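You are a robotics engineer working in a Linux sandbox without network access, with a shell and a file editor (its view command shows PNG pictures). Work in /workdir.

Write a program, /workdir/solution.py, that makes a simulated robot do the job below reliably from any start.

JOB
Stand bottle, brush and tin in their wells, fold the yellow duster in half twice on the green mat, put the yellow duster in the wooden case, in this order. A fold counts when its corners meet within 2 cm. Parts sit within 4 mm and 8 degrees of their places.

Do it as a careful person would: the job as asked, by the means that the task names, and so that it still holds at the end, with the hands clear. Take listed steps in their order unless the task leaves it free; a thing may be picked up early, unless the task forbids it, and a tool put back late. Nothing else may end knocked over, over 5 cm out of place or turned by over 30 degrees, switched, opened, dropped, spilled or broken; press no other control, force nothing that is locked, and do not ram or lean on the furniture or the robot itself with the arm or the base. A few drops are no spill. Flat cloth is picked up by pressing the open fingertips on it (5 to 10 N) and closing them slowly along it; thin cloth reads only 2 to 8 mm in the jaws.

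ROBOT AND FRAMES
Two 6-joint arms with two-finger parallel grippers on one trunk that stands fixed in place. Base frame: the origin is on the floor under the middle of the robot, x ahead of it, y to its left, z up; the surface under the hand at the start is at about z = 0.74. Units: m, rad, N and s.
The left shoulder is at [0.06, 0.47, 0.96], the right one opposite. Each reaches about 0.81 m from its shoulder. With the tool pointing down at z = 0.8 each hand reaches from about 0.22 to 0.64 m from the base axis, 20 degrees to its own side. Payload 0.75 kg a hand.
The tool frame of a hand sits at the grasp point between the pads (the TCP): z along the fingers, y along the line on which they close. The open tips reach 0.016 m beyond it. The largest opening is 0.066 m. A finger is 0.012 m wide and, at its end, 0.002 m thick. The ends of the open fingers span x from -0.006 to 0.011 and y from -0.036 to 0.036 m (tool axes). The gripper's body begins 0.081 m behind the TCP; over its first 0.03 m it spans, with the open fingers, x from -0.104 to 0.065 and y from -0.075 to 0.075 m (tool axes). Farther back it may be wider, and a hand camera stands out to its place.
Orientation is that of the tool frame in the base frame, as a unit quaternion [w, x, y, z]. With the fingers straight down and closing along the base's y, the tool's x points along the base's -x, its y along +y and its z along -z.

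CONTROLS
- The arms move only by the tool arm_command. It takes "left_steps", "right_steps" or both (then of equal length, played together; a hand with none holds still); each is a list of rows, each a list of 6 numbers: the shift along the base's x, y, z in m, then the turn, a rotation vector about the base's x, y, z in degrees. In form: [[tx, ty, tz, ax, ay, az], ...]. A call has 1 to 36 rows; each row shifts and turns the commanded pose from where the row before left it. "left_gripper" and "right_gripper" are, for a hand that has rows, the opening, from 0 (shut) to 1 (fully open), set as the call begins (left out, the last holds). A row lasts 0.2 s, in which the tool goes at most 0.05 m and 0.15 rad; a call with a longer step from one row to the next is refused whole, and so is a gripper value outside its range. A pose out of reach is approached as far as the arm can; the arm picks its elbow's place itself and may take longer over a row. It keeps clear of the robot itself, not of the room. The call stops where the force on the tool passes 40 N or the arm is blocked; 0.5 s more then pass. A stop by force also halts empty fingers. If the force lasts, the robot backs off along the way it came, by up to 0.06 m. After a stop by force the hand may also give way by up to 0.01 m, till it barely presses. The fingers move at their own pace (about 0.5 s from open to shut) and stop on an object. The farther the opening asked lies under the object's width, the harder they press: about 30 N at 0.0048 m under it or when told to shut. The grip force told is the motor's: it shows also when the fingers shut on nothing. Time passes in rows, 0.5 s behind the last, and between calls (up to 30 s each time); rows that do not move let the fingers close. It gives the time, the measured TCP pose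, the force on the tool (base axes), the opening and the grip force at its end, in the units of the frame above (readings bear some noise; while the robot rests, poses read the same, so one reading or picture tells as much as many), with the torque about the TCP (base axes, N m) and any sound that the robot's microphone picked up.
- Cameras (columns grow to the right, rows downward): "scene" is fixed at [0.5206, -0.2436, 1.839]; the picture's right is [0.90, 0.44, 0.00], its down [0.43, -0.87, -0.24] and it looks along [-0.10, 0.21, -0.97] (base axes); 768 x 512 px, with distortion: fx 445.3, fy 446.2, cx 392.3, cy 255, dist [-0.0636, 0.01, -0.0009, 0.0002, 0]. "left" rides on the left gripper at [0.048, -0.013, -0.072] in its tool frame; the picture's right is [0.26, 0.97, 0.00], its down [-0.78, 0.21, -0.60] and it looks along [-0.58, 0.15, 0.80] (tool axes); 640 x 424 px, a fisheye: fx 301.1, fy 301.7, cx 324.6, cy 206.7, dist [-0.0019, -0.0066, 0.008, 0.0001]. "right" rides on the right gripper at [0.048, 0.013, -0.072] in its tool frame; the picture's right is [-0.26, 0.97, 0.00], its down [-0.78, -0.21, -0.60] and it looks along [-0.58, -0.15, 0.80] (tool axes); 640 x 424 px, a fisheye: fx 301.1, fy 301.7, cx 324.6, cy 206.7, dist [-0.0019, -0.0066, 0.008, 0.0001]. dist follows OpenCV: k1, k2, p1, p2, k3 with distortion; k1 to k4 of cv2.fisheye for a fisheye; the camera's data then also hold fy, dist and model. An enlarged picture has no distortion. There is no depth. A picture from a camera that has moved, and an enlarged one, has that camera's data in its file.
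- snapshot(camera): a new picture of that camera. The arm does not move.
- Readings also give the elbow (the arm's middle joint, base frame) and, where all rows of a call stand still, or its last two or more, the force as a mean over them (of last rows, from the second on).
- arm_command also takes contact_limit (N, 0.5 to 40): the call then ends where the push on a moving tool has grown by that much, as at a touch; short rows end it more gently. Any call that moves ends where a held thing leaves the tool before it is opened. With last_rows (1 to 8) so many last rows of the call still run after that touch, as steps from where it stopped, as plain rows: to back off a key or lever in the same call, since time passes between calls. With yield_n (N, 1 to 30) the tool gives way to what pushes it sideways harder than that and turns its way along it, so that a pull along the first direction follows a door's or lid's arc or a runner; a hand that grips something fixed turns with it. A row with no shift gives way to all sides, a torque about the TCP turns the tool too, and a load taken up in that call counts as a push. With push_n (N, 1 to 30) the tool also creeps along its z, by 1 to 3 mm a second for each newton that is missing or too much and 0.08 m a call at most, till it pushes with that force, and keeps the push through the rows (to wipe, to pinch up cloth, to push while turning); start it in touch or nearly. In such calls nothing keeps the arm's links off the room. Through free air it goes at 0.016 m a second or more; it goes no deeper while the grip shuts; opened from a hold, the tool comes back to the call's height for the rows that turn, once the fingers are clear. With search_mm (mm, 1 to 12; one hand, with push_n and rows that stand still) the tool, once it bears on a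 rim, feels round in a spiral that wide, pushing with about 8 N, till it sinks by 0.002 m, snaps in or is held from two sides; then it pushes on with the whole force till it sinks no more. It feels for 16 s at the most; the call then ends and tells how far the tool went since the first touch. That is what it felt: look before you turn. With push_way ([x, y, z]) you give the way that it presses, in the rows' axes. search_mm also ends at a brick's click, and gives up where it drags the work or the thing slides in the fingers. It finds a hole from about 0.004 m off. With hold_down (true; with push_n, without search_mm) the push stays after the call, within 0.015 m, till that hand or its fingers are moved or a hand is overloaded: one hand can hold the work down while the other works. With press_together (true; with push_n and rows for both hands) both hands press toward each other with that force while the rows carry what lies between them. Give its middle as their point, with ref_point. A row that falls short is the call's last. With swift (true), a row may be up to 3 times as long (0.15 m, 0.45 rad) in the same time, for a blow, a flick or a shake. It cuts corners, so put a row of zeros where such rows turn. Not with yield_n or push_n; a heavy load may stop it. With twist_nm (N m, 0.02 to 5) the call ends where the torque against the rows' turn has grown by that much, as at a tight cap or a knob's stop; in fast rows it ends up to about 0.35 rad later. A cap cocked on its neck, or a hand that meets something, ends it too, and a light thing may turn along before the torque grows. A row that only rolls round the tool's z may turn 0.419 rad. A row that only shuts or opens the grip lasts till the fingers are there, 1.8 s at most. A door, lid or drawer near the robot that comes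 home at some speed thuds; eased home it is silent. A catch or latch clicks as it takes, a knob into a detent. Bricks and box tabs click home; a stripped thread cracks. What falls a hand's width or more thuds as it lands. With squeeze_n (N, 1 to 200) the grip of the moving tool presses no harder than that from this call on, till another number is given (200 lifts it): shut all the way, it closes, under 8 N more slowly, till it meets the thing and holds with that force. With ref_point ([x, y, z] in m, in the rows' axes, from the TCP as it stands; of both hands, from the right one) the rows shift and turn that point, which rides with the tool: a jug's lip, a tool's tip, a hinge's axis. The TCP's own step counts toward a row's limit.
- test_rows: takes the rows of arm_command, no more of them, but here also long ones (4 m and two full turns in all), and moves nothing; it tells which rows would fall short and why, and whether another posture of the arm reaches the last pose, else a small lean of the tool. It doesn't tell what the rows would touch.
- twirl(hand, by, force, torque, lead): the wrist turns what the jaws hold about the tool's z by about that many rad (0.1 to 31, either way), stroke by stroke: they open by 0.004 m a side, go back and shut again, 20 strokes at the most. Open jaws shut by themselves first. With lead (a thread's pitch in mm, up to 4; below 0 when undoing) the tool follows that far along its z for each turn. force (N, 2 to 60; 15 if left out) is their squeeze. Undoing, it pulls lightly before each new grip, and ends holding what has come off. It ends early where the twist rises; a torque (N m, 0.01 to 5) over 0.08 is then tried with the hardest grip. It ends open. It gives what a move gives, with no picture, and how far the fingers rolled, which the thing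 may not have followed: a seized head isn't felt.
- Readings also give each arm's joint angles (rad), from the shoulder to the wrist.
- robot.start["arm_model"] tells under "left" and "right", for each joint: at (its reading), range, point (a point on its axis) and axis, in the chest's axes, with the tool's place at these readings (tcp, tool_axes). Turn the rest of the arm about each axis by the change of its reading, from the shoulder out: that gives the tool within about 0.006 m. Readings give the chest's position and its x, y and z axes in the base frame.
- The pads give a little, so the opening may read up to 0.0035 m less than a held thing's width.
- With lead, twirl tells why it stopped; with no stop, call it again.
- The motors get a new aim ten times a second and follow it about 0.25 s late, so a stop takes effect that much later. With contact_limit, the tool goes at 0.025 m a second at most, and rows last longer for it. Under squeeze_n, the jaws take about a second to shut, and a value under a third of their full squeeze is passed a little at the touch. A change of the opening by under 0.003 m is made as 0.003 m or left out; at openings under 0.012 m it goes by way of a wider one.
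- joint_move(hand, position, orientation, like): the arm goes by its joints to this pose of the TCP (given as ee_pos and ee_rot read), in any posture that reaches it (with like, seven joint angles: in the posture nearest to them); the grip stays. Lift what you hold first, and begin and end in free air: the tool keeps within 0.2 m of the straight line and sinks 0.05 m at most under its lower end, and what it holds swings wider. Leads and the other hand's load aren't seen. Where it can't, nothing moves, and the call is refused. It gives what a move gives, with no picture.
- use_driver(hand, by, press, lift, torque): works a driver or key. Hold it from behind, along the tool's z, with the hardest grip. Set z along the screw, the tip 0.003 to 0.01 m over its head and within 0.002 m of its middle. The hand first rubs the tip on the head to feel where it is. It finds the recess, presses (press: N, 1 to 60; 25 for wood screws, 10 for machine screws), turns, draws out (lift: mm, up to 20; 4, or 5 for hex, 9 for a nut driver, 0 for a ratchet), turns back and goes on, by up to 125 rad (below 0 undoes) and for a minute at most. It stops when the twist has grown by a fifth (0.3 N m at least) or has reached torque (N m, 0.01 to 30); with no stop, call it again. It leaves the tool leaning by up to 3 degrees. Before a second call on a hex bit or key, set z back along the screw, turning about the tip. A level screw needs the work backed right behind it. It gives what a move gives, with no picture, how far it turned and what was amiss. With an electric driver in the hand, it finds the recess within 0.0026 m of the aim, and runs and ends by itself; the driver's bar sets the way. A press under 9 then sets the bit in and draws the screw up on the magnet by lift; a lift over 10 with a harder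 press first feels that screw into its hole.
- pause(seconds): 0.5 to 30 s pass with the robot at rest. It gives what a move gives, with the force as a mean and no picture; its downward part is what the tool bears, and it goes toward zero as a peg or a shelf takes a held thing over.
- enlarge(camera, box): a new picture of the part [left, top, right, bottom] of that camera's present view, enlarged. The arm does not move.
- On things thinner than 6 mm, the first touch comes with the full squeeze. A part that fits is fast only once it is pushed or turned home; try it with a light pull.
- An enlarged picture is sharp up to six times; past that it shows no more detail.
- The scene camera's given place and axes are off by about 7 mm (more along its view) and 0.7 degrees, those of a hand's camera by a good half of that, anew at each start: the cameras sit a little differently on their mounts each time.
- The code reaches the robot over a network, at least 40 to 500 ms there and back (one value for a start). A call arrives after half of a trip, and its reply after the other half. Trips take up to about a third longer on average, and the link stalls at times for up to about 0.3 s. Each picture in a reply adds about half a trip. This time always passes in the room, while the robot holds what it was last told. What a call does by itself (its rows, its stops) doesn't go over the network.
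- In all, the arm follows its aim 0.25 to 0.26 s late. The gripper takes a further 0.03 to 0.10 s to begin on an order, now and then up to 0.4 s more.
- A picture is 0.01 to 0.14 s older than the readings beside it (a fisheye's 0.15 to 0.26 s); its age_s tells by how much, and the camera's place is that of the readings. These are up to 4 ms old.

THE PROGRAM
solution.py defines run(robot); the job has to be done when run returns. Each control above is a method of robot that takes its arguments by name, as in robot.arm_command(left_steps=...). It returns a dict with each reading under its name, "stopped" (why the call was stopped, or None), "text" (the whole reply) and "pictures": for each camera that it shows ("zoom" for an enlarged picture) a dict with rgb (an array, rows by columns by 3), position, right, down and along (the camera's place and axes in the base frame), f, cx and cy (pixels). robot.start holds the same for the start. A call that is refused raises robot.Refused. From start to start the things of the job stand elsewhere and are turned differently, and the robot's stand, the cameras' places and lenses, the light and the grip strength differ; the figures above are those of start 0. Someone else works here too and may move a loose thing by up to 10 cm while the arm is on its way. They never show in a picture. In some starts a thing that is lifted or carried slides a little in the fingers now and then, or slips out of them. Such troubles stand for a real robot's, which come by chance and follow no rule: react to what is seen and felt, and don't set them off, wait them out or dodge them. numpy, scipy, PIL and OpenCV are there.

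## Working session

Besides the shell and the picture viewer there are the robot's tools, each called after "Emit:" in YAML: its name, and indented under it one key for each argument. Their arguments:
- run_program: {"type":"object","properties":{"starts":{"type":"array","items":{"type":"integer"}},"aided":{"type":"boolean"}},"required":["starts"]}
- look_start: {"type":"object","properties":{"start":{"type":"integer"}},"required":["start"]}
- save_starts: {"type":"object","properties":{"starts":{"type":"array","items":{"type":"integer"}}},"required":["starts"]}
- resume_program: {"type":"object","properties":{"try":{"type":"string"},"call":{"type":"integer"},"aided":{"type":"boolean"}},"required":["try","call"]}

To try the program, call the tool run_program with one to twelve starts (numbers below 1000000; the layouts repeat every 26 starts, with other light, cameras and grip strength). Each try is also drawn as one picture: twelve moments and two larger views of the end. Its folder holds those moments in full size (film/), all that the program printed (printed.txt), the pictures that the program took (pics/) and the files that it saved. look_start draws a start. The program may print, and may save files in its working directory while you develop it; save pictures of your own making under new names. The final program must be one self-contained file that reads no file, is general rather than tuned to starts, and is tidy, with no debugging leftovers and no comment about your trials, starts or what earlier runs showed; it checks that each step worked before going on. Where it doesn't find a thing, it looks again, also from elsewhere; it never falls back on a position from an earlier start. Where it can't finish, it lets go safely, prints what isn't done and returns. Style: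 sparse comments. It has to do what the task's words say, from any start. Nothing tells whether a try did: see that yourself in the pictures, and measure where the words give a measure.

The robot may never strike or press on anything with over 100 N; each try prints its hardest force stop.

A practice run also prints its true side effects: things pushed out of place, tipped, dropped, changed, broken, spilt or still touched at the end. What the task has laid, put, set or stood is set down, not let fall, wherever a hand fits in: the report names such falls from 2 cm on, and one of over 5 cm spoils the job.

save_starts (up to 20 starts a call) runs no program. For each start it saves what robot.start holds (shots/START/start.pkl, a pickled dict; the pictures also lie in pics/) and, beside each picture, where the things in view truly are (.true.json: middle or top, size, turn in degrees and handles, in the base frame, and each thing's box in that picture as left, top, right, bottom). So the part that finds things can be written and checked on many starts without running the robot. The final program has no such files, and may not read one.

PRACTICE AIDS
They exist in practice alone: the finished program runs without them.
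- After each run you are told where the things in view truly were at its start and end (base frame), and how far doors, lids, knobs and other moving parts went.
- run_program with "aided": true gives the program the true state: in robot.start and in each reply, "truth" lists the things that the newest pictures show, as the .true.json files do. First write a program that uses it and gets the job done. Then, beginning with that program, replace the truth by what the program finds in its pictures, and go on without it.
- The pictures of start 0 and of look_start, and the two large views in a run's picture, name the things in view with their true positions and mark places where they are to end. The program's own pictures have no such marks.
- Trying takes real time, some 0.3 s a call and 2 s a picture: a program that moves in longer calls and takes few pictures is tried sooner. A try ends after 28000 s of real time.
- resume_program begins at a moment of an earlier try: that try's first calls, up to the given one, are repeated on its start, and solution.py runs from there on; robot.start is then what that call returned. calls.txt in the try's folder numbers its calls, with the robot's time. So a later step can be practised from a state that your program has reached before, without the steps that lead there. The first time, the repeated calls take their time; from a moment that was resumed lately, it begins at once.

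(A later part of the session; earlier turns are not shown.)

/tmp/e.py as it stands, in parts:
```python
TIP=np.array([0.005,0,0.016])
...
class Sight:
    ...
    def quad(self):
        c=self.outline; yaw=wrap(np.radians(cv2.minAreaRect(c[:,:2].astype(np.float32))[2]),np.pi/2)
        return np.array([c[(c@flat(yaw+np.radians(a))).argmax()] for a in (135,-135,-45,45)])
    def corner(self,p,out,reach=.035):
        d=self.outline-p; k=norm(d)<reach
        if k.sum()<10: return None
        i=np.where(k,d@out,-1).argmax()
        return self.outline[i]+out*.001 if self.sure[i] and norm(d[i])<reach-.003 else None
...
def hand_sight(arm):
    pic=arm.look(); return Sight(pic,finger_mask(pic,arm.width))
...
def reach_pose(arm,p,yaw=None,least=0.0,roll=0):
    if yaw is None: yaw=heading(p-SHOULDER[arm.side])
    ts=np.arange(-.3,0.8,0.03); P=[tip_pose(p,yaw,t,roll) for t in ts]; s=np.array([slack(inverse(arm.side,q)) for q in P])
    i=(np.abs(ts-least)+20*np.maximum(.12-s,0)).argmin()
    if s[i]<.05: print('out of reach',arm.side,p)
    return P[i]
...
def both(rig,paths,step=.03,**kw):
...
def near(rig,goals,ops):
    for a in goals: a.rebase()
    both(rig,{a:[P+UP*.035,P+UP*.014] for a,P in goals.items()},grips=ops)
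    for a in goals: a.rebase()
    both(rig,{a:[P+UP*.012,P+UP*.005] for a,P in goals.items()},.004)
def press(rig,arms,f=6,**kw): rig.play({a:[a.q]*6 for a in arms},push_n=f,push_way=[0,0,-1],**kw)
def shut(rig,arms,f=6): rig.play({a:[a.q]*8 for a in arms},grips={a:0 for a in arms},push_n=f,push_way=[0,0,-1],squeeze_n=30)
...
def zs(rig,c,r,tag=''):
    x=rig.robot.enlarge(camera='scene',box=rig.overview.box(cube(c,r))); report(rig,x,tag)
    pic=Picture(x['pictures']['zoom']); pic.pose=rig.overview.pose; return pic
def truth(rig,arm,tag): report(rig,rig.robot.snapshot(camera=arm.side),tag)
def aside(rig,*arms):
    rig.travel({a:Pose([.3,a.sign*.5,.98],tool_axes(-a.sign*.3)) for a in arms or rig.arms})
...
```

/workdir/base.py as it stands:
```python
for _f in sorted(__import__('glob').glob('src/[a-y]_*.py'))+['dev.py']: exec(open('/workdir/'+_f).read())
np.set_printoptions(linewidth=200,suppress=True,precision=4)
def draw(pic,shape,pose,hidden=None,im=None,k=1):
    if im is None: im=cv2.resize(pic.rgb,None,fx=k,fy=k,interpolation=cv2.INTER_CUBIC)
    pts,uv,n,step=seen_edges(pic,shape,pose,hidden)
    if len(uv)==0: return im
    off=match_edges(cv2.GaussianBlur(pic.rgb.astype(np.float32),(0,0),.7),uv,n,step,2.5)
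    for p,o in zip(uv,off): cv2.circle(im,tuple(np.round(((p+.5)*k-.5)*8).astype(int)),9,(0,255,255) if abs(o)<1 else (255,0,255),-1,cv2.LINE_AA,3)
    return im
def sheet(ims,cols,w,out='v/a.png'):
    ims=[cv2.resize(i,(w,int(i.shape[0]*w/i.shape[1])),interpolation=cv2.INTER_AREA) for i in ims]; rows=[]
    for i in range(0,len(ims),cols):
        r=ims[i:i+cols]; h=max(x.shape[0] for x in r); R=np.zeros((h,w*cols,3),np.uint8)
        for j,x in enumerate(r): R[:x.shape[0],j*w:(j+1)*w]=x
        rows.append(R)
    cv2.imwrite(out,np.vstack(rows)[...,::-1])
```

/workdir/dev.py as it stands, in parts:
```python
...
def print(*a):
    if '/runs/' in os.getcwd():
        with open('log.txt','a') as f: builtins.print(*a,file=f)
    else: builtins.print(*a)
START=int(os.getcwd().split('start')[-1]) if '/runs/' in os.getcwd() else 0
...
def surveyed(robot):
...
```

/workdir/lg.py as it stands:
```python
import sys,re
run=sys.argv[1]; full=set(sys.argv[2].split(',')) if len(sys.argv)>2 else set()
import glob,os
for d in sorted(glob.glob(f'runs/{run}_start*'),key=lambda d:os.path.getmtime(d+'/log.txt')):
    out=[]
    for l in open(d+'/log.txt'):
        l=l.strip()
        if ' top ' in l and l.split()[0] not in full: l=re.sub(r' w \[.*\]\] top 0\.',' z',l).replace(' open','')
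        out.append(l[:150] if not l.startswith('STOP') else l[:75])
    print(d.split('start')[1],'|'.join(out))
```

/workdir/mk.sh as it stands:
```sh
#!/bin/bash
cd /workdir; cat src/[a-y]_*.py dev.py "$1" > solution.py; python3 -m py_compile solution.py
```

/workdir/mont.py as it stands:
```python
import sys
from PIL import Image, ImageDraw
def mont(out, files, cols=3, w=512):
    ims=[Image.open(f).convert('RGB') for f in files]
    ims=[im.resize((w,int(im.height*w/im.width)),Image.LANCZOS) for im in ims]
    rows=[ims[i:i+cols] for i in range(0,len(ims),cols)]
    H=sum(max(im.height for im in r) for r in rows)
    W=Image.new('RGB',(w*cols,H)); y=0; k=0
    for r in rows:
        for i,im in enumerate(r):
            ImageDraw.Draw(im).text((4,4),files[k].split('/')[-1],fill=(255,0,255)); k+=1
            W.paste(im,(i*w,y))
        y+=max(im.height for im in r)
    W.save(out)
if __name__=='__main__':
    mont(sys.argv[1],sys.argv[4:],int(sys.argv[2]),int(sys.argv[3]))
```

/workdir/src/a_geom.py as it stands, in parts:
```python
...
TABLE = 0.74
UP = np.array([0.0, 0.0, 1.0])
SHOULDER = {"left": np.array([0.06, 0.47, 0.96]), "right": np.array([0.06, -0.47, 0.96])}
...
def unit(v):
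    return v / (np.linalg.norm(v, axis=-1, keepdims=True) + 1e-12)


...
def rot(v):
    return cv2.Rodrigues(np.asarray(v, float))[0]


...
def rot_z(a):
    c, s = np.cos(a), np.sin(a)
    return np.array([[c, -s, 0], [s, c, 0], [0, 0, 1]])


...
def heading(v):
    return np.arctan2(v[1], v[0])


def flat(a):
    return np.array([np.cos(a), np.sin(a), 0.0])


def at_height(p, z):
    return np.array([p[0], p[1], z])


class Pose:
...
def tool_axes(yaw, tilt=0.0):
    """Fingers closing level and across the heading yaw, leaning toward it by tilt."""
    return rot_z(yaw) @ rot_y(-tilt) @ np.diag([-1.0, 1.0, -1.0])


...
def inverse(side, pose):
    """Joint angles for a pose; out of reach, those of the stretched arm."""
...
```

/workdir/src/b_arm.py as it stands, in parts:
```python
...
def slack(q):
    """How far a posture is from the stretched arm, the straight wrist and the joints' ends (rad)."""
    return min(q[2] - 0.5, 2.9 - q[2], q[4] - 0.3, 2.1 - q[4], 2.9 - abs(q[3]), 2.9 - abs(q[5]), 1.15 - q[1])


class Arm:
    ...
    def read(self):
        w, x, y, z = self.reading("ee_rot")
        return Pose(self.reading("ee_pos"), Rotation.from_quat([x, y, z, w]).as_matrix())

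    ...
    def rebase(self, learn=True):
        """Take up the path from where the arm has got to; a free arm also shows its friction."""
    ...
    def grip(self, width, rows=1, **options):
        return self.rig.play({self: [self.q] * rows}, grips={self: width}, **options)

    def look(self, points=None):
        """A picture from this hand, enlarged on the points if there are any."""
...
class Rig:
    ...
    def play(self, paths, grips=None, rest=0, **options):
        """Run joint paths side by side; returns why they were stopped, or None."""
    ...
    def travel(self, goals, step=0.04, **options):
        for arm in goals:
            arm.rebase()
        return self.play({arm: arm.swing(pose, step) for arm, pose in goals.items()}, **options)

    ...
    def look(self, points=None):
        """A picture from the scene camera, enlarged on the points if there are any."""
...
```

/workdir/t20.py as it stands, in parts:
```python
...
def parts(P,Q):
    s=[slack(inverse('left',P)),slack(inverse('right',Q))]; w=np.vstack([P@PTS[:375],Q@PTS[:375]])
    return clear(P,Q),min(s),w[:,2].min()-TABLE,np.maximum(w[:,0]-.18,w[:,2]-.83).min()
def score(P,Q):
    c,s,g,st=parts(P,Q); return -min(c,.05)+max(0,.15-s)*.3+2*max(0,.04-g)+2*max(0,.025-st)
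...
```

```bash
cd /workdir; cat > cl3.py <<'E'
def leaning(arm,p,h,lean=(0,0,0)):
    out=flat(heading(SHOULDER[arm.side]-p)); best=None
    for t in sorted(np.arange(-.4,.85,.025),key=abs):
        R=rot(np.cross(UP,lean+out*t))@tool_axes(h); P=Pose(p-R@TIP,R); s=slack(inverse(arm.side,P))
        if s>.12: return P
        if best is None or s>best[0]: best=s,P
    print('out of reach',arm.side,p,round(best[0],2)); return best[1]
class Hold:
    def __init__(self,arm,corner,inward,turn,lean,depth):
        self.arm,self.corner,self.inward,self.turn,self.lean,self.depth=arm,corner,inward,turn,np.r_[lean,0],depth
    def pose(self,corner,yaw): return leaning(self.arm,corner+flat(yaw+self.inward)*self.depth,yaw+self.turn,rot_z(yaw)@self.lean)
    def scoop_pose(self,yaw,tilt):
        return reach_pose(self.arm,self.corner+flat(yaw+self.inward)*self.depth,yaw+self.inward+np.pi*round((self.turn-self.inward)/np.pi),tilt)
def take(rig,holds,yaw,tilt,f=4):
    op={h.arm:min(2*h.depth+.022,.066) for h in holds}
    rig.travel({h.arm:h.scoop_pose(yaw,tilt)+UP*.045 for h in holds},grips=op,rest=1)
    for h in holds:
        k=hand_sight(h.arm).corner(h.corner,-flat(yaw+h.inward))
        if k is not None: h.corner=k
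        else: print('unseen',h.arm.side)
    G={h.arm:h.scoop_pose(yaw,tilt) for h in holds}
    near(rig,G,{}); press(rig,G,f); shut(rig,G,f)
class Pair:
    def __init__(self,rig,holds,yaw,slackness=.004):
        self.rig,self.holds=rig,holds; self.mid=np.mean([h.corner for h in holds],0)
        self.off=[(h.corner-self.mid)@rot_z(yaw) for h in holds]; self.off=[o-unit(o)*slackness for o in self.off]
    def go(self,pts,step=.03,free=True,**kw):
        if free: [h.arm.rebase() for h in self.holds]
        return both(self.rig,{h.arm:[h.pose(p+rot_z(y)@o,y) for p,y in pts] for h,o in zip(self.holds,self.off)},step,**kw)
    def drape(self,yaw0,o,yaw,n):
        m=self.mid; u=flat(yaw); u0=flat(yaw0)
        self.go([(m+UP*.025,yaw0)],.008,False); print('w',[h.arm.width for h in self.holds])
        self.go([(m+u0*n*.25+UP*n*.6,yaw0),((m+o)/2+u0*n*.15+UP*(n+.025),(yaw0+yaw)/2),(o-u*.04+UP*(n+.025),yaw)]); self.rig.robot.pause(seconds=1); truth(self.rig,self.rig.left,'hang')
        self.go([(o-u*.015+UP*(n-.005),yaw),(o+u*.05+UP*(n-.04),yaw),(o+u*.09+UP*(n-.05),yaw),(o+u*(n*.55)+UP*n*.46,yaw)],.02); print('w',[h.arm.width for h in self.holds])
def let_go(rig,h,k,yaw,V,low=.004):
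    a=h.arm; a.rebase(); both(rig,{a:[h.pose(k+UP*.018,yaw),h.pose(k+UP*low,yaw)]},.006); op=2*h.depth+.006
    if V: press(rig,[a],2); rig.play({a:[a.q]*4},grips={a:op},push_n=2,push_way=[0,0,-1])
    else: a.grip(op,4)
    P=a.aim; both(rig,{a:[P-P.R[:,2]*.015+UP*.01,P-P.R[:,2]*.05+UP*.03]},.01)
def errs(rig,tag,yaw,pairs):
    k=rig.true; print(tag,[((k[i]-k[j])@rot_z(yaw)*1e3).round().astype(int).tolist() for i,j in pairs])
E
cat > e13.py <<'E'
def run(robot):
    rig,case=surveyed(robot); L,R=rig.arms; q=np.pi/4
    V=[2,8,10,3,13,22,28,34,36,29,39,48].index(START); d=[.018,.022][V%2]; rel=V//2%2; print('variant',d,rel)
    A,B,C,D=k=Sight(zs(rig,[.5,-.15,TABLE],[.3,.35,0],'')).quad(); gauge=(k-rig.true).mean(0)*[1,1,0]
    T=lambda i: at_height(rig.true[i].reshape(-1,3).mean(0)+gauge,TABLE)
    yaw=heading(D-A+C-B); H=[Hold(L,A,-q,-q,[-.1,.1],d),Hold(R,B,q,q,[-.1,-.1],d)]; take(rig,H,yaw,.15)
    P=Pair(rig,H,yaw); y=np.radians(-5); o=np.array([.34,-.155,TABLE]); P.drape(yaw,o,y,.253-d*.7); zs(rig,o+X*.06,[.2,.2,.05],'')
    m=T([2,3]); y=heading(np.cross(T(3)-T(2),UP)); u=flat(y)
    P.go([(m+u*.09+UP*.09,y),(m+u*.025+UP*.04,y)],.015); truth(rig,L,''); R.look()
    P.go([(T([2,3])+UP*.02,y)],.01)
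    for h,i in zip(H,(3,2)): let_go(rig,h,T(i),y,rel)
    aside(rig); A,B,C,D=Sight(zs(rig,o+X*.06,[.12,.2,0],'FOLD1')).quad(); errs(rig,'e1',y,[(0,3),(1,2)]); yaw=heading(B+C-A-D)
    H=[Hold(L,A,q,q,[-.33,-.25],d),Hold(R,D,-q,np.radians(115),[.5,.38],d)]
    take(rig,H[1:],yaw,.1); both(rig,{R:[H[1].pose(H[1].corner+UP*.015,yaw)]},.008)
    take(rig,H[:1],yaw,.33); P=Pair(rig,H,yaw,.002); y=np.radians(-100); o=np.array([.405,-.015,TABLE]); P.drape(yaw,o,y,.289-d*.7); zs(rig,o-Y*.06,[.17,.17,0],'draped')
    u=flat(y); mid=lambda: T([1,2])-rot_z(y)@P.off[0]; m=mid()
    P.go([(m+u*.1+UP*.1,y),(m+u*.025+UP*.045,y)],.015); truth(rig,L,''); R.look()
    P.go([(mid()+UP*.025,y)],.01); truth(rig,L,'down')
    let_go(rig,H[1],mid()+rot_z(y)@P.off[1],y,0,.008); aside(rig,R); H[0].lean*=.3; let_go(rig,H[0],T([1,2]),y,rel,.006); aside(rig,L)
    A,B,C,D=Sight(zs(rig,o-Y*.06,[.12,.12,0],'FOLD2')).quad(); errs(rig,'e2',y,[(0,1),(3,1),(2,1)]); yaw=heading(B+C-A-D)
    h=Hold(L,A,q,q,[0,0],.026); take(rig,[h],yaw,.1); P=Pair(rig,[h],yaw,0); g=flat(-q); o=np.array([.32,0,TABLE]); n=.17; y=-2*q
    P.go([(P.mid+UP*.02,yaw)],.008,False); print('w',L.width)
    P.go([(P.mid+g*.05+UP*.12,yaw),(o+g*(n+.02)+UP*(n+.03),y)]); robot.pause(seconds=1); truth(rig,L,'hang')
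    P.go([(o+g*n+UP*n,y),(o+g*(n-.07)+UP*(n-.04),y),(o+g*.02+UP*.04,y)],.02); let_go(rig,h,o,y,0,.006); aside(rig,L); zs(rig,o+g*.08,[.13,.13,0],'CASE')
E
cat > t21.py <<'E'
exec(open('t20.py').read().split("if __name__")[0]); exec(open('cl3.py').read())
class A_:
    def __init__(s,side): s.side=side
L,R=A_('left'),A_('right'); q=np.pi/4
for d in (.018,.022):
  y=np.radians(-95); A=np.array([.35,-.015,TABLE]); D=A+flat(y+2*q)*.126
  H=[Hold(L,A,q,q,[-.33,-.25],d),Hold(R,D,-q,np.radians(115),[.5,.38],d)]
  print(np.round(parts(H[0].scoop_pose(y,.33),H[1].pose(D+UP*.015,y)),3),np.round(parts(H[0].scoop_pose(y,.33)+UP*.045,H[1].pose(D+UP*.015,y)),3))
  y=np.radians(-100); u=flat(y); v=flat(y+2*q); o=np.array([.405,-.015,TABLE]); n=.275
  for p in (o+u*.07+UP*.16,o-u*.04+UP*.3,o+u*.09+UP*.225,o+u*.151+UP*.126,o+u*.1+UP*.1,o+UP*.02): print(np.round(parts(H[0].pose(p-v*.061,y),H[1].pose(p+v*.061,y)),3))
E
python3 t21.py; cat cl2.py cl3.py e13.py > /tmp/e.py && ./mk.sh /tmp/e.py
```

```text
[0.008 0.129 0.043 0.068] [0.013 0.129 0.043 0.075]
[0.015 0.411 0.19  0.12 ]
[0.01  0.184 0.317 0.254]
[0.016 0.151 0.255 0.182]
[0.023 0.171 0.156 0.085]
[0.015 0.242 0.13  0.089]
[0.015 0.13  0.05  0.067]
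[0.005 0.128 0.044 0.071] [0.01  0.128 0.044 0.078]
[0.01  0.392 0.19  0.121]
[0.006 0.165 0.319 0.257]
[0.011 0.174 0.255 0.179]
[0.018 0.123 0.156 0.087]
[0.01  0.221 0.13  0.089]
[0.01  0.146 0.05  0.07 ]
```

```bash
cd /workdir; cat > t21.py <<'E'
exec(open('t20.py').read().split("if __name__")[0]); exec(open('cl3.py').read())
import builtins; P_=builtins.print; print=lambda *a:None
class A_:
    def __init__(s,side): s.side=side
L,R=A_('left'),A_('right'); q=np.pi/4; d=.02
def ev(x,mode,y1,y2):
  y=np.radians(y1); A=np.array([.35,-.015,TABLE]); D=A+flat(y+2*q)*.126
  H=[Hold(L,A,q,x[0],x[1:3],d),Hold(R,D,-q,x[3],x[4:6],d)]
  if mode==0:
    P=reach_pose(L,A+flat(y+q)*d,y+x[0],abs(x[1])); Q=H[1].pose(D+UP*.015,y); return [(P,Q),(P+UP*.03,Q)]
  y=np.radians(y2); u=flat(y); v=flat(y+2*q); o=np.array([.405,-.015,TABLE])
  return [(H[0].pose(p-v*.061,y),H[1].pose(p+v*.061,y)) for p in (o-u*.04+UP*.3,o+u*.151+UP*.126,o+UP*.015)]
for mode,y1,y2 in ((0,-95,0),(0,-105,0),(1,0,-100),(1,0,-115)):
  b=[(q-.9,q+.9) if mode else (q-.2,q+.2),(-.7,.3),(-.7,.3),(3*q-1.3,3*q+.8),(-.3,.8),(-.3,.8)]
  r=de(lambda x:max(score(*p) for p in ev(x,mode,y1,y2))+.003*(x[[1,2,4,5]]**2).sum()+.002*((x[0]-q)**2+(x[3]-3*q)**2),b,popsize=7,maxiter=30,seed=2,polish=False)
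  P_(mode,y1,y2,r.x.round(2),[np.round(parts(*p),3).tolist() for p in ev(r.x,mode,y1,y2)])
E
time python3 t21.py
```

```text
0 -95 0 [ 0.97 -0.62 -0.09  1.66  0.24  0.57] [[0.036, 0.131, 0.04, 0.049], [0.043, 0.131, 0.04, 0.056]]
0 -105 0 [ 0.6  -0.45  0.12  2.01  0.5   0.43] [[0.037, 0.161, 0.04, 0.075], [0.041, 0.161, 0.04, 0.075]]
1 0 -100 [ 0.28 -0.15 -0.58  1.69  0.47  0.34] [[0.052, 0.148, 0.32, 0.244], [0.065, 0.146, 0.144, 0.054], [0.057, 0.15, 0.048, 0.026]]
1 0 -115 [ 0.82 -0.03 -0.54  2.    0.33  0.47] [[0.051, 0.17, 0.322, 0.25], [0.052, 0.156, 0.16, 0.076], [0.052, 0.163, 0.049, 0.028]]
real	0m16.839s
user	0m16.954s
sys	0m0.036s
```

```bash
cd /workdir; python3 - <<'E'
s=open('cl3.py').read()
s=s.replace("def scoop_pose(self,yaw,tilt):","def scoop_pose(self,yaw,tilt):\n        if tilt>.3: return reach_pose(self.arm,self.corner+flat(yaw+self.inward)*self.depth,yaw+self.turn,tilt)")
open('cl3.py','w').write(s)
s=open('e13.py').read()
s=s.replace("y=np.radians(-5); o=np.array([.34,-.155,TABLE])","y=np.radians(-12); o=np.array([.33,-.16,TABLE])")
s=s.replace("H=[Hold(L,A,q,q,[-.33,-.25],d),Hold(R,D,-q,np.radians(115),[.5,.38],d)]","H=[Hold(L,A,q,.63,[-.1,-.55],d),Hold(R,D,-q,1.95,[.45,.45],d)]").replace("take(rig,H[:1],yaw,.33)","take(rig,H[:1],yaw,.45)").replace("y=np.radians(-100); o=np.array([.405,-.015,TABLE])","y=np.radians(-108); o=np.array([.42,-.025,TABLE])")
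open('e13.py','w').write(s)
E
cat cl2.py cl3.py e13.py > /tmp/e.py && ./mk.sh /tmp/e.py
```

```text
(no output)
```

Emit:
run_program:
  starts: [2,8,10,3,13,22,28,34]
  aided: true

```text
start 2: the program ran to its end; ended at 154 s after 76 calls; force stops 0; side effects: none; picture: runs/020_start2/film.png
truly, at the start (base frame, m): fluid bottle middle [0.62, 0.411, 0.782], turned -1.0 degrees; record brush middle [0.516, 0.405, 0.759], turned -2.0 degrees; putty tin middle [0.314, 0.382, 0.757], turned -145.0 degrees; yellow duster middle [0.555, -0.097, 0.74], its own corners [[0.384, 0.004, 0.741], [0.474, -0.271, 0.741], [0.717, -0.196, 0.741], [0.627, 0.078, 0.743]], 100% lying open; green mat top [0.435, 0.07, 0.74], turned 90.0 degrees; wooden case top [0.496, 0.21, 0.745], turned -90.0 degrees
truly, at the end (base frame, m): fluid bottle middle [0.62, 0.411, 0.782], turned -1.0 degrees; record brush middle [0.516, 0.405, 0.759], turned -2.0 degrees; putty tin middle [0.314, 0.382, 0.757], turned -145.0 degrees; yellow duster middle [0.391, -0.072, 0.751], its own corners [[0.345, -0.006, 0.749], [0.373, -0.179, 0.746], [0.306, -0.011, 0.746], [0.309, -0.033, 0.756]], 28% lying open; green mat top [0.435, 0.07, 0.74], turned 90.0 degrees; wooden case top [0.496, 0.21, 0.745], turned -90.0 degrees; switch spacer middle [0.475, -0.568, 0.807], turned -90.0 degrees; switch spacer middle [0.475, -0.568, 0.783], turned -90.0 degrees; green wafer middle [0.475, -0.6, 0.795], turned -90.0 degrees; switch spacer middle [0.475, -0.632, 0.807], turned -90.0 degrees; selector base middle [0.475, -0.6, 0.8], turned -90.0 degrees; scrap tray middle [0.49, -0.4, 0.752], turned -90.0 degrees; new wafer middle [0.45, -0.795, 0.765], turned -90.0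 degrees; burnt wafer middle [0.61, -0.61, 0.743], turned -98.0 degrees; wooden case middle [0.525, 0.21, 0.755], turned -90.0 degrees; scale plate middle [0.545, -0.795, 0.764], turned -90.0 degrees

start 8: the program ran to its end; ended at 156 s after 76 calls; force stops 0; side effects: none; picture: runs/020_start8/film.png
truly, at the start (base frame, m): fluid bottle middle [0.702, 0.256, 0.782], turned 22.0 degrees; record brush middle [0.578, 0.409, 0.759], turned -168.0 degrees; putty tin middle [0.467, 0.426, 0.757], turned 88.0 degrees; yellow duster middle [0.501, -0.119, 0.74], its own corners [[0.337, -0.006, 0.741], [0.408, -0.287, 0.741], [0.655, -0.23, 0.741], [0.584, 0.051, 0.743]], 100% lying open; green mat top [0.435, 0.07, 0.74], turned 90.0 degrees; wooden case top [0.496, 0.21, 0.745], turned -90.0 degrees; wooden case middle [0.525, 0.21, 0.755], turned -90.0 degrees
truly, at the end (base frame, m): fluid bottle middle [0.702, 0.256, 0.782], turned 22.0 degrees; record brush middle [0.578, 0.409, 0.759], turned -168.0 degrees; putty tin middle [0.467, 0.426, 0.757], turned 88.0 degrees; yellow duster middle [0.388, -0.047, 0.75], its own corners [[0.336, 0.021, 0.749], [0.324, 0.015, 0.751], [0.361, -0.007, 0.741], [0.354, 0.006, 0.744]], 23% lying open; green mat top [0.435, 0.07, 0.74], turned 90.0 degrees; wooden case top [0.496, 0.21, 0.745], turned -90.0 degrees; switch spacer middle [0.475, -0.568, 0.807], turned -90.0 degrees; switch spacer middle [0.475, -0.568, 0.783], turned -90.0 degrees; green wafer middle [0.475, -0.6, 0.795], turned -90.0 degrees; switch spacer middle [0.475, -0.632, 0.807], turned -90.0 degrees; selector base middle [0.475, -0.6, 0.8], turned -90.0 degrees; scrap tray middle [0.49, -0.4, 0.752], turned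 -90.0 degrees; new wafer middle [0.45, -0.795, 0.765], turned -90.0 degrees; burnt wafer middle [0.61, -0.61, 0.743], turned -98.0 degrees; wooden case middle [0.525, 0.21, 0.755], turned -90.0 degrees; scale plate middle [0.545, -0.795, 0.764], turned -90.0 degrees

start 10: the program ran to its end; ended at 166 s after 79 calls; force stops 0; side effects: none; picture: runs/020_start10/film.png
truly, at the start (base frame, m): fluid bottle middle [0.644, 0.43, 0.782], turned 54.0 degrees; record brush middle [0.479, 0.422, 0.759], turned 15.0 degrees; putty tin middle [0.575, 0.385, 0.757], turned -39.0 degrees; yellow duster middle [0.55, -0.104, 0.74], its own corners [[0.44, 0.063, 0.741], [0.401, -0.224, 0.741], [0.651, -0.264, 0.741], [0.691, 0.022, 0.743]], 100% lying open; green mat top [0.435, 0.07, 0.74], turned 90.0 degrees; wooden case top [0.496, 0.21, 0.745], turned -90.0 degrees; wooden case middle [0.525, 0.21, 0.755], turned -90.0 degrees
truly, at the end (base frame, m): fluid bottle middle [0.644, 0.43, 0.782], turned 54.0 degrees; record brush middle [0.479, 0.422, 0.759], turned 15.0 degrees; putty tin middle [0.575, 0.385, 0.757], turned -39.0 degrees; yellow duster middle [0.378, -0.064, 0.752], its own corners [[0.308, -0.008, 0.772], [0.326, -0.01, 0.744], [0.329, 0.0, 0.741], [0.328, -0.026, 0.764]], 21% lying open; green mat top [0.435, 0.07, 0.74], turned 90.0 degrees; wooden case top [0.496, 0.21, 0.745], turned -90.0 degrees; switch spacer middle [0.475, -0.568, 0.807], turned -90.0 degrees; switch spacer middle [0.475, -0.568, 0.783], turned -90.0 degrees; green wafer middle [0.475, -0.6, 0.795], turned -90.0 degrees; switch spacer middle [0.475, -0.632, 0.807], turned -90.0 degrees; selector base middle [0.475, -0.6, 0.8], turned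 -90.0 degrees; scrap tray middle [0.49, -0.4, 0.752], turned -90.0 degrees; new wafer middle [0.45, -0.795, 0.765], turned -90.0 degrees; burnt wafer middle [0.61, -0.61, 0.743], turned -98.0 degrees; wooden case middle [0.525, 0.21, 0.755], turned -90.0 degrees; scale plate middle [0.545, -0.795, 0.764], turned -90.0 degrees

start 3: the program ran to its end; ended at 168 s after 79 calls; force stops 0; side effects: none; picture: runs/020_start3/film.png
truly, at the start (base frame, m): fluid bottle middle [0.598, 0.371, 0.782], turned 158.0 degrees; record brush middle [0.685, 0.352, 0.759], turned 141.0 degrees; putty tin middle [0.308, 0.308, 0.757], turned 151.0 degrees; yellow duster middle [0.498, -0.175, 0.74], its own corners [[0.372, -0.02, 0.741], [0.362, -0.309, 0.741], [0.615, -0.323, 0.741], [0.625, -0.035, 0.743]], 100% lying open; green mat top [0.435, 0.02, 0.74], turned 90.0 degrees; wooden case top [0.496, 0.16, 0.745], turned -90.0 degrees
truly, at the end (base frame, m): fluid bottle middle [0.598, 0.371, 0.782], turned 158.0 degrees; record brush middle [0.685, 0.352, 0.759], turned 141.0 degrees; putty tin middle [0.308, 0.308, 0.757], turned 151.0 degrees; yellow duster middle [0.362, -0.063, 0.753], its own corners [[0.312, -0.01, 0.759], [0.279, -0.054, 0.752], [0.303, -0.009, 0.756], [0.317, -0.014, 0.756]], 23% lying open; green mat top [0.435, 0.02, 0.74], turned 90.0 degrees; wooden case top [0.496, 0.16, 0.745], turned -90.0 degrees; switch spacer middle [0.475, -0.618, 0.807], turned -90.0 degrees; switch spacer middle [0.475, -0.618, 0.783], turned -90.0 degrees; green wafer middle [0.475, -0.65, 0.795], turned -90.0 degrees; switch spacer middle [0.475, -0.682, 0.807], turned -90.0 degrees; scrap tray middle [0.49, -0.45, 0.752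], turned -90.0 degrees; selector base middle [0.475, -0.65, 0.8], turned -90.0 degrees; burnt wafer middle [0.61, -0.66, 0.743], turned -98.0 degrees; new wafer middle [0.45, -0.845, 0.765], turned -90.0 degrees

start 13: the program ran to its end; ended at 190 s after 76 calls; force stops 0; side effects: none; picture: runs/020_start13/film.png
truly, at the start (base frame, m): fluid bottle middle [0.661, 0.303, 0.782], turned -94.0 degrees; record brush middle [0.467, 0.367, 0.759], turned -27.0 degrees; putty tin middle [0.346, 0.286, 0.757], turned -169.0 degrees; yellow duster middle [0.499, -0.167, 0.74], its own corners [[0.367, -0.018, 0.741], [0.369, -0.307, 0.741], [0.622, -0.31, 0.741], [0.62, -0.021, 0.743]], 100% lying open; green mat top [0.435, 0.02, 0.74], turned 90.0 degrees; wooden case top [0.496, 0.16, 0.745], turned -90.0 degrees; wooden case middle [0.525, 0.16, 0.755], turned -90.0 degrees
truly, at the end (base frame, m): fluid bottle middle [0.661, 0.303, 0.782], turned -94.0 degrees; record brush middle [0.467, 0.367, 0.759], turned -27.0 degrees; putty tin middle [0.346, 0.286, 0.757], turned -169.0 degrees; yellow duster middle [0.386, -0.06, 0.753], its own corners [[0.337, 0.011, 0.757], [0.321, 0.006, 0.741], [0.378, -0.098, 0.741], [0.343, -0.017, 0.753]], 24% lying open; green mat top [0.435, 0.02, 0.74], turned 90.0 degrees; wooden case top [0.496, 0.16, 0.745], turned -90.0 degrees; switch spacer middle [0.475, -0.618, 0.807], turned -90.0 degrees; switch spacer middle [0.475, -0.618, 0.783], turned -90.0 degrees; green wafer middle [0.475, -0.65, 0.795], turned -90.0 degrees; switch spacer middle [0.475, -0.682, 0.807], turned -90.0 degrees; scrap tray middle [0.49, -0.45, 0.752], turned -90.0 degrees; selector base middle [0.475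, -0.65, 0.8], turned -90.0 degrees; burnt wafer middle [0.61, -0.66, 0.743], turned -98.0 degrees; new wafer middle [0.45, -0.845, 0.765], turned -90.0 degrees

start 22: the program ran to its end; ended at 139 s after 77 calls; force stops 1, the hardest at 40 N; side effects: none; picture: runs/020_start22/film.png
truly, at the start (base frame, m): fluid bottle middle [0.701, 0.239, 0.782], turned -169.0 degrees; record brush middle [0.372, 0.361, 0.759], turned 133.0 degrees; putty tin middle [0.455, 0.34, 0.757], turned 44.0 degrees; yellow duster middle [0.549, -0.145, 0.74], its own corners [[0.435, 0.018, 0.741], [0.403, -0.27, 0.741], [0.655, -0.303, 0.741], [0.686, -0.015, 0.743]], 100% lying open; green mat top [0.435, 0.02, 0.74], turned 90.0 degrees; wooden case top [0.496, 0.16, 0.745], turned -90.0 degrees; wooden case middle [0.525, 0.16, 0.755], turned -90.0 degrees
truly, at the end (base frame, m): fluid bottle middle [0.701, 0.239, 0.782], turned -169.0 degrees; record brush middle [0.372, 0.361, 0.759], turned 133.0 degrees; putty tin middle [0.455, 0.34, 0.757], turned 44.0 degrees; yellow duster middle [0.436, -0.19, 0.754], its own corners [[0.401, -0.136, 0.748], [0.378, -0.161, 0.741], [0.476, -0.081, 0.743], [0.426, -0.105, 0.751]], 25% lying open; wooden case top [0.496, 0.16, 0.745], turned -90.0 degrees; green wafer middle [0.475, -0.65, 0.795], turned -90.0 degrees; scrap tray middle [0.49, -0.45, 0.752], turned -90.0 degrees; wooden case middle [0.525, 0.16, 0.755], turned -90.0 degrees; selector base middle [0.475, -0.65, 0.8], turned -90.0 degrees; new wafer middle [0.45, -0.845, 0.765], turned -90.0 degrees

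start 28: the program ran to its end; ended at 155 s after 79 calls; force stops 1, the hardest at 40 N; side effects: none; picture: runs/020_start28/film.png
truly, at the start (base frame, m): fluid bottle middle [0.62, 0.411, 0.782], turned -1.0 degrees; record brush middle [0.516, 0.405, 0.759], turned -2.0 degrees; putty tin middle [0.314, 0.382, 0.757], turned -145.0 degrees; yellow duster middle [0.555, -0.097, 0.74], its own corners [[0.384, 0.004, 0.741], [0.474, -0.27, 0.741], [0.717, -0.196, 0.741], [0.627, 0.078, 0.743]], 100% lying open; green mat top [0.435, 0.07, 0.74], turned 90.0 degrees; wooden case top [0.496, 0.21, 0.745], turned -90.0 degrees; wooden case middle [0.525, 0.21, 0.755], turned -90.0 degrees
truly, at the end (base frame, m): fluid bottle middle [0.62, 0.411, 0.782], turned -1.0 degrees; record brush middle [0.516, 0.405, 0.759], turned -2.0 degrees; putty tin middle [0.314, 0.382, 0.757], turned -145.0 degrees; yellow duster middle [0.389, -0.065, 0.751], its own corners [[0.33, -0.002, 0.757], [0.329, -0.004, 0.751], [0.376, -0.053, 0.741], [0.426, -0.076, 0.755]], 26% lying open; green mat top [0.435, 0.07, 0.74], turned 90.0 degrees; wooden case top [0.496, 0.21, 0.745], turned -90.0 degrees; switch spacer middle [0.475, -0.568, 0.807], turned -90.0 degrees; switch spacer middle [0.475, -0.568, 0.783], turned -90.0 degrees; green wafer middle [0.475, -0.6, 0.795], turned -90.0 degrees; switch spacer middle [0.475, -0.632, 0.807], turned -90.0 degrees; selector base middle [0.475, -0.6, 0.8], turned -90.0 degrees; scrap tray middle [0.49, -0.4, 0.752], turned -90.0 degrees; new wafer middle [0.45, -0.795, 0.765], turned -90.0 degrees; burnt wafer middle [0.61, -0.61, 0.743], turned -98.0 degrees; wooden case middle [0.525, 0.21, 0.755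], turned -90.0 degrees; scale plate middle [0.545, -0.795, 0.764], turned -90.0 degrees

start 34: the program ran to its end; ended at 161 s after 80 calls; force stops 2, the hardest at 51 N; side effects: none; picture: runs/020_start34/film.png
truly, at the start (base frame, m): fluid bottle middle [0.702, 0.256, 0.782], turned 22.0 degrees; record brush middle [0.578, 0.409, 0.759], turned -168.0 degrees; putty tin middle [0.467, 0.426, 0.757], turned 88.0 degrees; yellow duster middle [0.501, -0.119, 0.74], its own corners [[0.337, -0.006, 0.741], [0.408, -0.287, 0.741], [0.655, -0.23, 0.741], [0.584, 0.051, 0.743]], 100% lying open; green mat top [0.435, 0.07, 0.74], turned 90.0 degrees; wooden case top [0.496, 0.21, 0.745], turned -90.0 degrees; wooden case middle [0.525, 0.21, 0.755], turned -90.0 degrees
truly, at the end (base frame, m): fluid bottle middle [0.702, 0.256, 0.782], turned 22.0 degrees; record brush middle [0.578, 0.409, 0.759], turned -168.0 degrees; putty tin middle [0.467, 0.426, 0.757], turned 88.0 degrees; yellow duster middle [0.418, -0.222, 0.755], its own corners [[0.461, -0.147, 0.741], [0.353, -0.196, 0.745], [0.476, -0.14, 0.741], [0.409, -0.219, 0.744]], 23% lying open; green mat top [0.435, 0.07, 0.74], turned 90.0 degrees; wooden case top [0.496, 0.21, 0.745], turned -90.0 degrees; wooden case middle [0.525, 0.21, 0.755], turned -90.0 degrees; switch spacer middle [0.475, -0.568, 0.807], turned -90.0 degrees; green wafer middle [0.475, -0.6, 0.795], turned -90.0 degrees; selector base middle [0.475, -0.6, 0.8], turned -90.0 degrees; scrap tray middle [0.49, -0.4, 0.752], turned -90.0 degrees; new wafer middle [0.45, -0.795, 0.765], turned -90.0 degrees; burnt wafer middle [0.61, -0.61, 0.743], turned -98.0 degrees; scale plate middle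 [0.545, -0.795, 0.764], turned -90.0 degrees; parking board middle [0.55, -0.795, 0.751], turned -90.0 degrees
```

```bash
cd /workdir; sed -i "s/l=re.sub(r' w \\\\\[.\*\\\\\]\\\\\] top 0\\\\.',' z',l)/l=re.sub(r' w \\\\[.*\\\\]\\\\] top 0\\\\.',' z',l)/" lg.py; python3 lg.py 020; cat > zm.sh <<'E'
# zm.sh RUN "idx list (from the end, 1=last)" cols width starts...
r=$1; ix=$2; c=$3; w=$4; shift 4; f=""
for i in $ix; do for s in "$@"; do f="$f $(ls runs/${r}_start$s/pics/*zoom.png | tail -$i | head -1)"; done; done
python3 mont.py v/a.png $c $w $f
E
sh zm.sh 020 "4 3 2 1" 8 200 2 8 10 3 13 22 28 34
```

```text
22 variant 0.022 0|w [0.0018, 0.0015]|hang w [0.0018, 0.0015] [[318, -18, 1002], [282, -288, 1015], [264, -295, 800], [368, -29, 793]] top 1.016 0.2 AD 215 BC 216 max 352|w [0.0018, 0.0015]|out of reach left [ 0.537 -0.101  0.83 ] 0.08|FOLD1 z768 0.53 AD 10 BC 13 max 286|e1 [[4, 8, 3], [10, 8, 2]]|w [0.0018, 0.0018]|hang w [0.0018, 0.0018] [[393, 8, 1064], [380, -21, 803], [386, 13, 797], [398, 21, 1046]] top 1.071 0.08 AD 23 BC 35 max 267|w [0.0018, 0.0018]|draped z902 0.24 AD 22 BC 52 max 149|out of reach left [ 0.341 -0.251  0.84 ] -0.04|out of reach left [ 0.364 -0.18   0.785] 0.09|out of reach left [ 0.374 -0.154  0.765] 0.1|down z802 0.28 AD 31 BC 54 max 54|out of reach left [ 0.375 -0.154  0.758] 0.08|out of reach left [ 0.375 -0.154  0.746] 0.06|FOLD2 z785 0.29 AD 19 BC 54 max 54|e2 [[-17, -15, 15], [-18, -27, 0], [-53, -13, 0]]|unseen left|w 0.0018|out of reach left [ 0.473 -0.153  0.94 ] -0.3|hang z861 0.19 AD 42 BC 138 max 138|CASE z788 0.25 AD 40 BC 127 max 127
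34 variant 0.022 1|w [0.002, 0.0572]|hang w [0.002, 0.0572] [[326, -20, 1021], [328, -25, 769], [474, -107, 741], [333, -38, 815]] top 1.022 0.19 AD 207 BC 170 max 328|w [0.002, 0.0572]|FOLD1 z789 0.24 AD 65 BC 148 max 149|e1 [[46, 46, 3], [33, 144, 0]]|unseen left|w [0.0007, 0.0018]|STOP stopped in row 16 (left hand): the held thing left the tool; the comma|hang w [0.0, 0.0018] [[419, 53, 1024], [405, -13, 860], [475, 23, 793], [419, -24, 901]] top 1.056 0.12 AD 145 BC 103 max 240|w [0.0, 0.0018]|draped z91 0.17 AD 155 BC 130 max 164|out of reach left [ 0.353 -0.261  0.84 ] -0.13|out of reach left [ 0.377 -0.189  0.785] 0.04|out of reach left [ 0.382 -0.169  0.765] 0.05|down z793 0.23 AD 83 BC 138 max 138|out of reach left [ 0.379 -0.166  0.758] 0.05|out of reach left [ 0.379 -0.166  0.746] 0.03|FOLD2 z795 0.23 AD 89 BC 135 max 135|e2 [[-80, 88, -4], [5, 60, -1], [-91, 100, -4]]|out of reach left [ 0.37  -0.223  0.74 ]|unseen left|out of reach left [ 0.37  -0.223  0.74 ]|out of reach left [ 0.37  -0.223  0.76 ] -0.26|STOP stopped in row 5 (left hand): the force on the tool passed its limit a|w 0.0|out of reach left [ 0.405 -0.258  0.86 ] -0.3|out of reach left [ 0.473 -0.153  0.94 ] -0.3|hang z795 0.23 AD 89 BC 135 max 135|CASE z795 0.23 AD 89 BC 135 max 135
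28 variant 0.018 1|w [0.0018, 0.0019]|hang w [0.0018, 0.0018] [[322, -24, 1020], [285, -292, 1000], [256, -274, 789], [375, -18, 812]] top 1.021 0.18 AD 215 BC 214 max 347|w [0.0018, 0.0018]|FOLD1 z765 0.5 AD 41 BC 21 max 277|e1 [[-34, -21, 8], [21, -1, 1]]|w [0.0018, 0.0014]|hang w [0.0018, 0.0014] [[373, 22, 1025], [407, -28, 785], [396, -23, 776], [488, 6, 1002]] top 1.061 0.13 AD 118 BC 15 max 254|w [0.0018, 0.0014]|draped z892 0.32 AD 115 BC 56 max 184|down z793 0.3 AD 94 BC 57 max 102|FOLD2 z77 0.31 AD 93 BC 61 max 103|e2 [[-33, 21, 0], [11, 102, -3], [-42, 43, -5]]|unseen left|w 0.0029|out of reach left [ 0.473 -0.153  0.94 ] -0.3|hang z92 0.15 AD 116 BC 68 max 116|CASE z777 0.26 AD 121 BC 69 max 121
2 variant 0.018 0|w [0.0021, 0.0015]|hang w [0.0021, 0.0015] [[316, -14, 1009], [281, -283, 1014], [283, -308, 796], [362, -32, 788]] top 1.026 0.15 AD 226 BC 219 max 365|w [0.0021, 0.0015]|FOLD1 z76 0.52 AD 32 BC 6 max 289|e1 [[-26, -16, 10], [6, 0, 1]]|w [0.0017, 0.0063]|hang w [0.0017, 0.0063] [[377, 36, 1025], [371, 4, 781], [424, 20, 756], [379, 31, 1020]] top 1.047 0.12 AD 7 BC 61 max 274|w [0.0017, 0.0063]|draped z896 0.25 AD 6 BC 59 max 165|out of reach left [ 0.362 -0.221  0.84 ] 0.06|down z788 0.23 AD 6 BC 60 max 60|out of reach left [ 0.384 -0.13   0.746] 0.11|FOLD2 z784 0.24 AD 26 BC 57 max 57|e2 [[-38, 16, 3], [-12, 18, 2], [-51, 23, -9]]|w 0.0029|out of reach left [ 0.473 -0.153  0.94 ] -0.3|hang z917 0.18 AD 10 BC 187 max 189|CASE z784 0.28 AD 46 BC 181 max 181
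8 variant 0.022 0|w [0.0017, 0.0021]|hang w [0.0017, 0.0021] [[324, -16, 998], [279, -284, 1008], [273, -302, 789], [319, -33, 778]] top 1.02 0.14 AD 221 BC 220 max 358|w [0.0017, 0.0021]|FOLD1 z758 0.53 AD 5 BC 10 max 289|e1 [[-4, -3, 0], [6, 8, 1]]|w [0.0019, 0.0016]|hang w [0.0019, 0.0016] [[382, 29, 1041], [395, 20, 797], [410, 17, 766], [391, 28, 1026]] top 1.047 0.09 AD 18 BC 35 max 277|w [0.002, 0.0016]|draped z908 0.19 AD 17 BC 42 max 159|out of reach left [ 0.324 -0.253  0.84 ] -0.02|out of reach left [ 0.347 -0.182  0.785] 0.1|out of reach left [ 0.359 -0.161  0.765] 0.1|down z798 0.28 AD 18 BC 48 max 48|out of reach left [ 0.359 -0.16   0.758] 0.09|out of reach left [ 0.359 -0.16   0.746] 0.06|FOLD2 z775 0.28 AD 31 BC 55 max 55|e2 [[1, 7, -4], [2, 37, -7], [-22, 50, -7]]|unseen left|out of reach left [ 0.338 -0.17   0.76 ] 0.09|w 0.0038|out of reach left [ 0.373 -0.205  0.86 ] 0.08|out of reach left [ 0.473 -0.153  0.94 ] -0.3|hang z922 0.15 AD 30 BC 55 max 55|CASE z774 0.23 AD 24 BC 44 max 44
3 variant 0.022 1|w [0.0017, 0.0017]|hang w [0.0017, 0.0017] [[319, -19, 1014], [280, -290, 1009], [262, -285, 787], [340, -15, 807]] top 1.021 0.14 AD 208 BC 223 max 354|w [0.0017, 0.0017]|FOLD1 z756 0.53 AD 5 BC 10 max 286|e1 [[0, 4, 3], [9, 4, 1]]|unseen left|w [0.0033, 0.0013]|hang w [0.0036, 0.0013] [[371, 24, 1027], [384, -32, 776], [379, -21, 768], [370, 24, 1026]] top 1.053 0.08 AD 1 BC 14 max 263|w [0.0033, 0.0013]|draped z897 0.19 AD 1 BC 52 max 155|down z779 0.22 AD 2 BC 39 max 39|FOLD2 z776 0.24 AD 7 BC 33 max 33|e2 [[-18, 16, -2], [-12, 17, -6], [-31, 11, -6]]|unseen left|w 0.0036|out of reach left [ 0.473 -0.153  0.94 ] -0.3|hang z91 0.12 AD 9 BC 19 max 22|CASE z774 0.23 AD 7 BC 51 max 55
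10 variant 0.018 1|w [0.0016, 0.0022]|hang w [0.0016, 0.0022] [[317, -24, 1008], [266, -292, 1016], [270, -324, 809], [334, -48, 777]] top 1.026 0.17 AD 233 BC 209 max 363|w [0.0016, 0.0022]|FOLD1 z772 0.51 AD 10 BC 6 max 272|e1 [[-7, -4, 6], [2, 5, 2]]|STOP stopped in row 4 (right hand): the held thing left the tool; the comma|w [0.0026, 0.0]|hang w [0.0026, 0.0] [[373, 11, 1057], [335, 15, 823], [333, 18, 804], [374, 7, 1054]] top 1.066 0.12 AD 5 BC 19 max 256|w [0.0026, 0.0]|draped z893 0.26 AD 5 BC 53 max 170|down z784 0.27 AD 4 BC 53 max 53|FOLD2 z776 0.27 AD 24 BC 54 max 54|e2 [[-27, 16, 4], [-8, 31, 4], [-43, 32, -7]]|w 0.0032|out of reach left [ 0.473 -0.153  0.94 ] -0.3|hang z923 0.13 AD 30 BC 29 max 49|CASE z78 0.21 AD 28 BC 11 max 38
13 variant 0.018 0|w [0.0021, 0.0021]|hang w [0.0021, 0.0017] [[315, -16, 1012], [269, -292, 1012], [271, -294, 774], [301, -15, 790]] top 1.012 0.16 AD 222 BC 238 max 369|w [0.0021, 0.0017]|FOLD1 z76 0.52 AD 21 BC 8 max 288|e1 [[-19, -5, 5], [-8, 2, 2]]|w [0.0015, 0.0013]|hang w [0.0015, 0.0013] [[371, 22, 1031], [406, -22, 771], [457, -22, 764], [376, 18, 1023]] top 1.062 0.11 AD 10 BC 51 max 284|w [0.0015, 0.0013]|draped z892 0.3 AD 10 BC 56 max 197|down z791 0.28 AD 9 BC 61 max 61|FOLD2 z778 0.29 AD 26 BC 61 max 61|e2 [[-9, 15, 13], [12, 26, 1], [-38, 48, -6]]|w 0.0032|out of reach left [ 0.473 -0.153  0.94 ] -0.3|hang z921 0.15 AD 29 BC 96 max 105|CASE z787 0.24 AD 29 BC 119 max 119
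```

View /workdir/v/a.png

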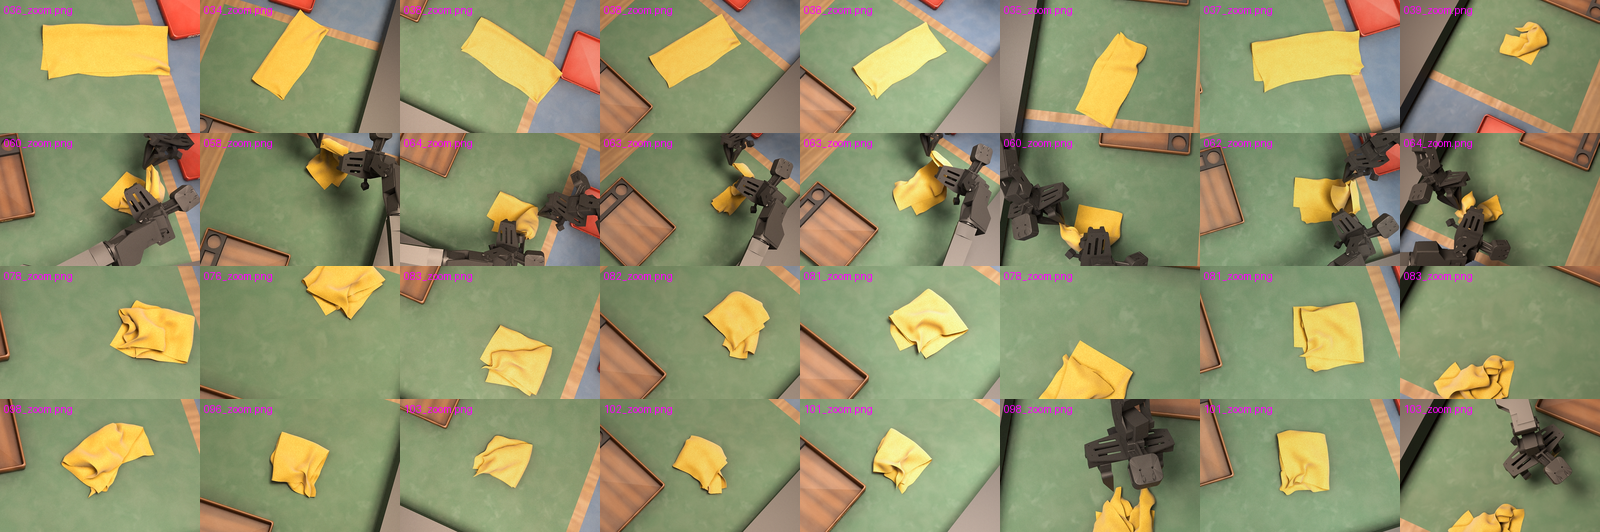

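```bash
cd /workdir; for s in 2 8 28; do grep -E "^(FOLD|over|down)" runs/019_start$s/log.txt | tail -4 | cut -c1-140; done; f=""; for s in 2 8 28; do f="$f $(ls runs/019_start$s/pics/*right.png | tail -3) $(ls runs/019_start$s/pics/*zoom.png | tail -2 | head -1)"; done; python3 mont.py v/a.png 4 390 $f
```

```text
FOLD1 w [0.0405, 0.0399] [[354, -2, 749], [325, -279, 744], [315, -283, 741], [354, -6, 741]] top 0.757 open 0.52 AD 9 BC 11 max 284
over w [0.0405, 0.0017] [[352, 0, 743], [361, -24, 777], [352, -30, 773], [353, -9, 741]] top 0.792 open 0.22 AD 9 BC 12 max 43
down w [0.0405, 0.0017] [[353, 0, 744], [366, -15, 756], [357, -20, 752], [353, -9, 741]] top 0.791 open 0.22 AD 9 BC 11 max 23
FOLD2 w [0.0405, 0.0446] [[352, 0, 744], [367, 8, 774], [354, 2, 765], [353, -9, 741]] top 0.79 open 0.23 AD 10 BC 17 max 40
FOLD1 w [0.0396, 0.0403] [[345, 0, 749], [326, -257, 742], [316, -282, 741], [348, 6, 741]] top 0.759 open 0.53 AD 10 BC 27 max 290
over w [0.0396, 0.0021] [[337, -9, 748], [368, -23, 775], [350, -2, 767], [340, -6, 741]] top 0.808 open 0.24 AD 8 BC 29 max 47
down w [0.0396, 0.0021] [[336, -8, 748], [372, -11, 757], [355, 11, 750], [340, -6, 741]] top 0.814 open 0.23 AD 8 BC 29 max 37
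FOLD2 w [0.0396, 0.0451] [[335, -9, 748], [382, -10, 744], [363, 11, 741], [340, -6, 741]] top 0.812 open 0.25 AD 9 BC 28 max 47
FOLD1 w [0.0397, 0.04] [[396, 16, 748], [340, -257, 741], [341, -282, 741], [366, 5, 741]] top 0.756 open 0.57 AD 33 BC 25 max 303
over w [0.0397, 0.0024] [[381, 1, 746], [376, -12, 773], [365, -21, 772], [351, -18, 741]] top 0.786 open 0.23 AD 36 BC 14 max 41
down w [0.0397, 0.0024] [[382, 0, 740], [375, -13, 746], [364, -22, 745], [351, -18, 741]] top 0.782 open 0.23 AD 36 BC 14 max 36
FOLD2 w [0.0397, 0.0454] [[382, 1, 742], [381, 31, 774], [365, -20, 746], [351, -18, 741]] top 0.781 open 0.24 AD 36 BC 60 max 66
```

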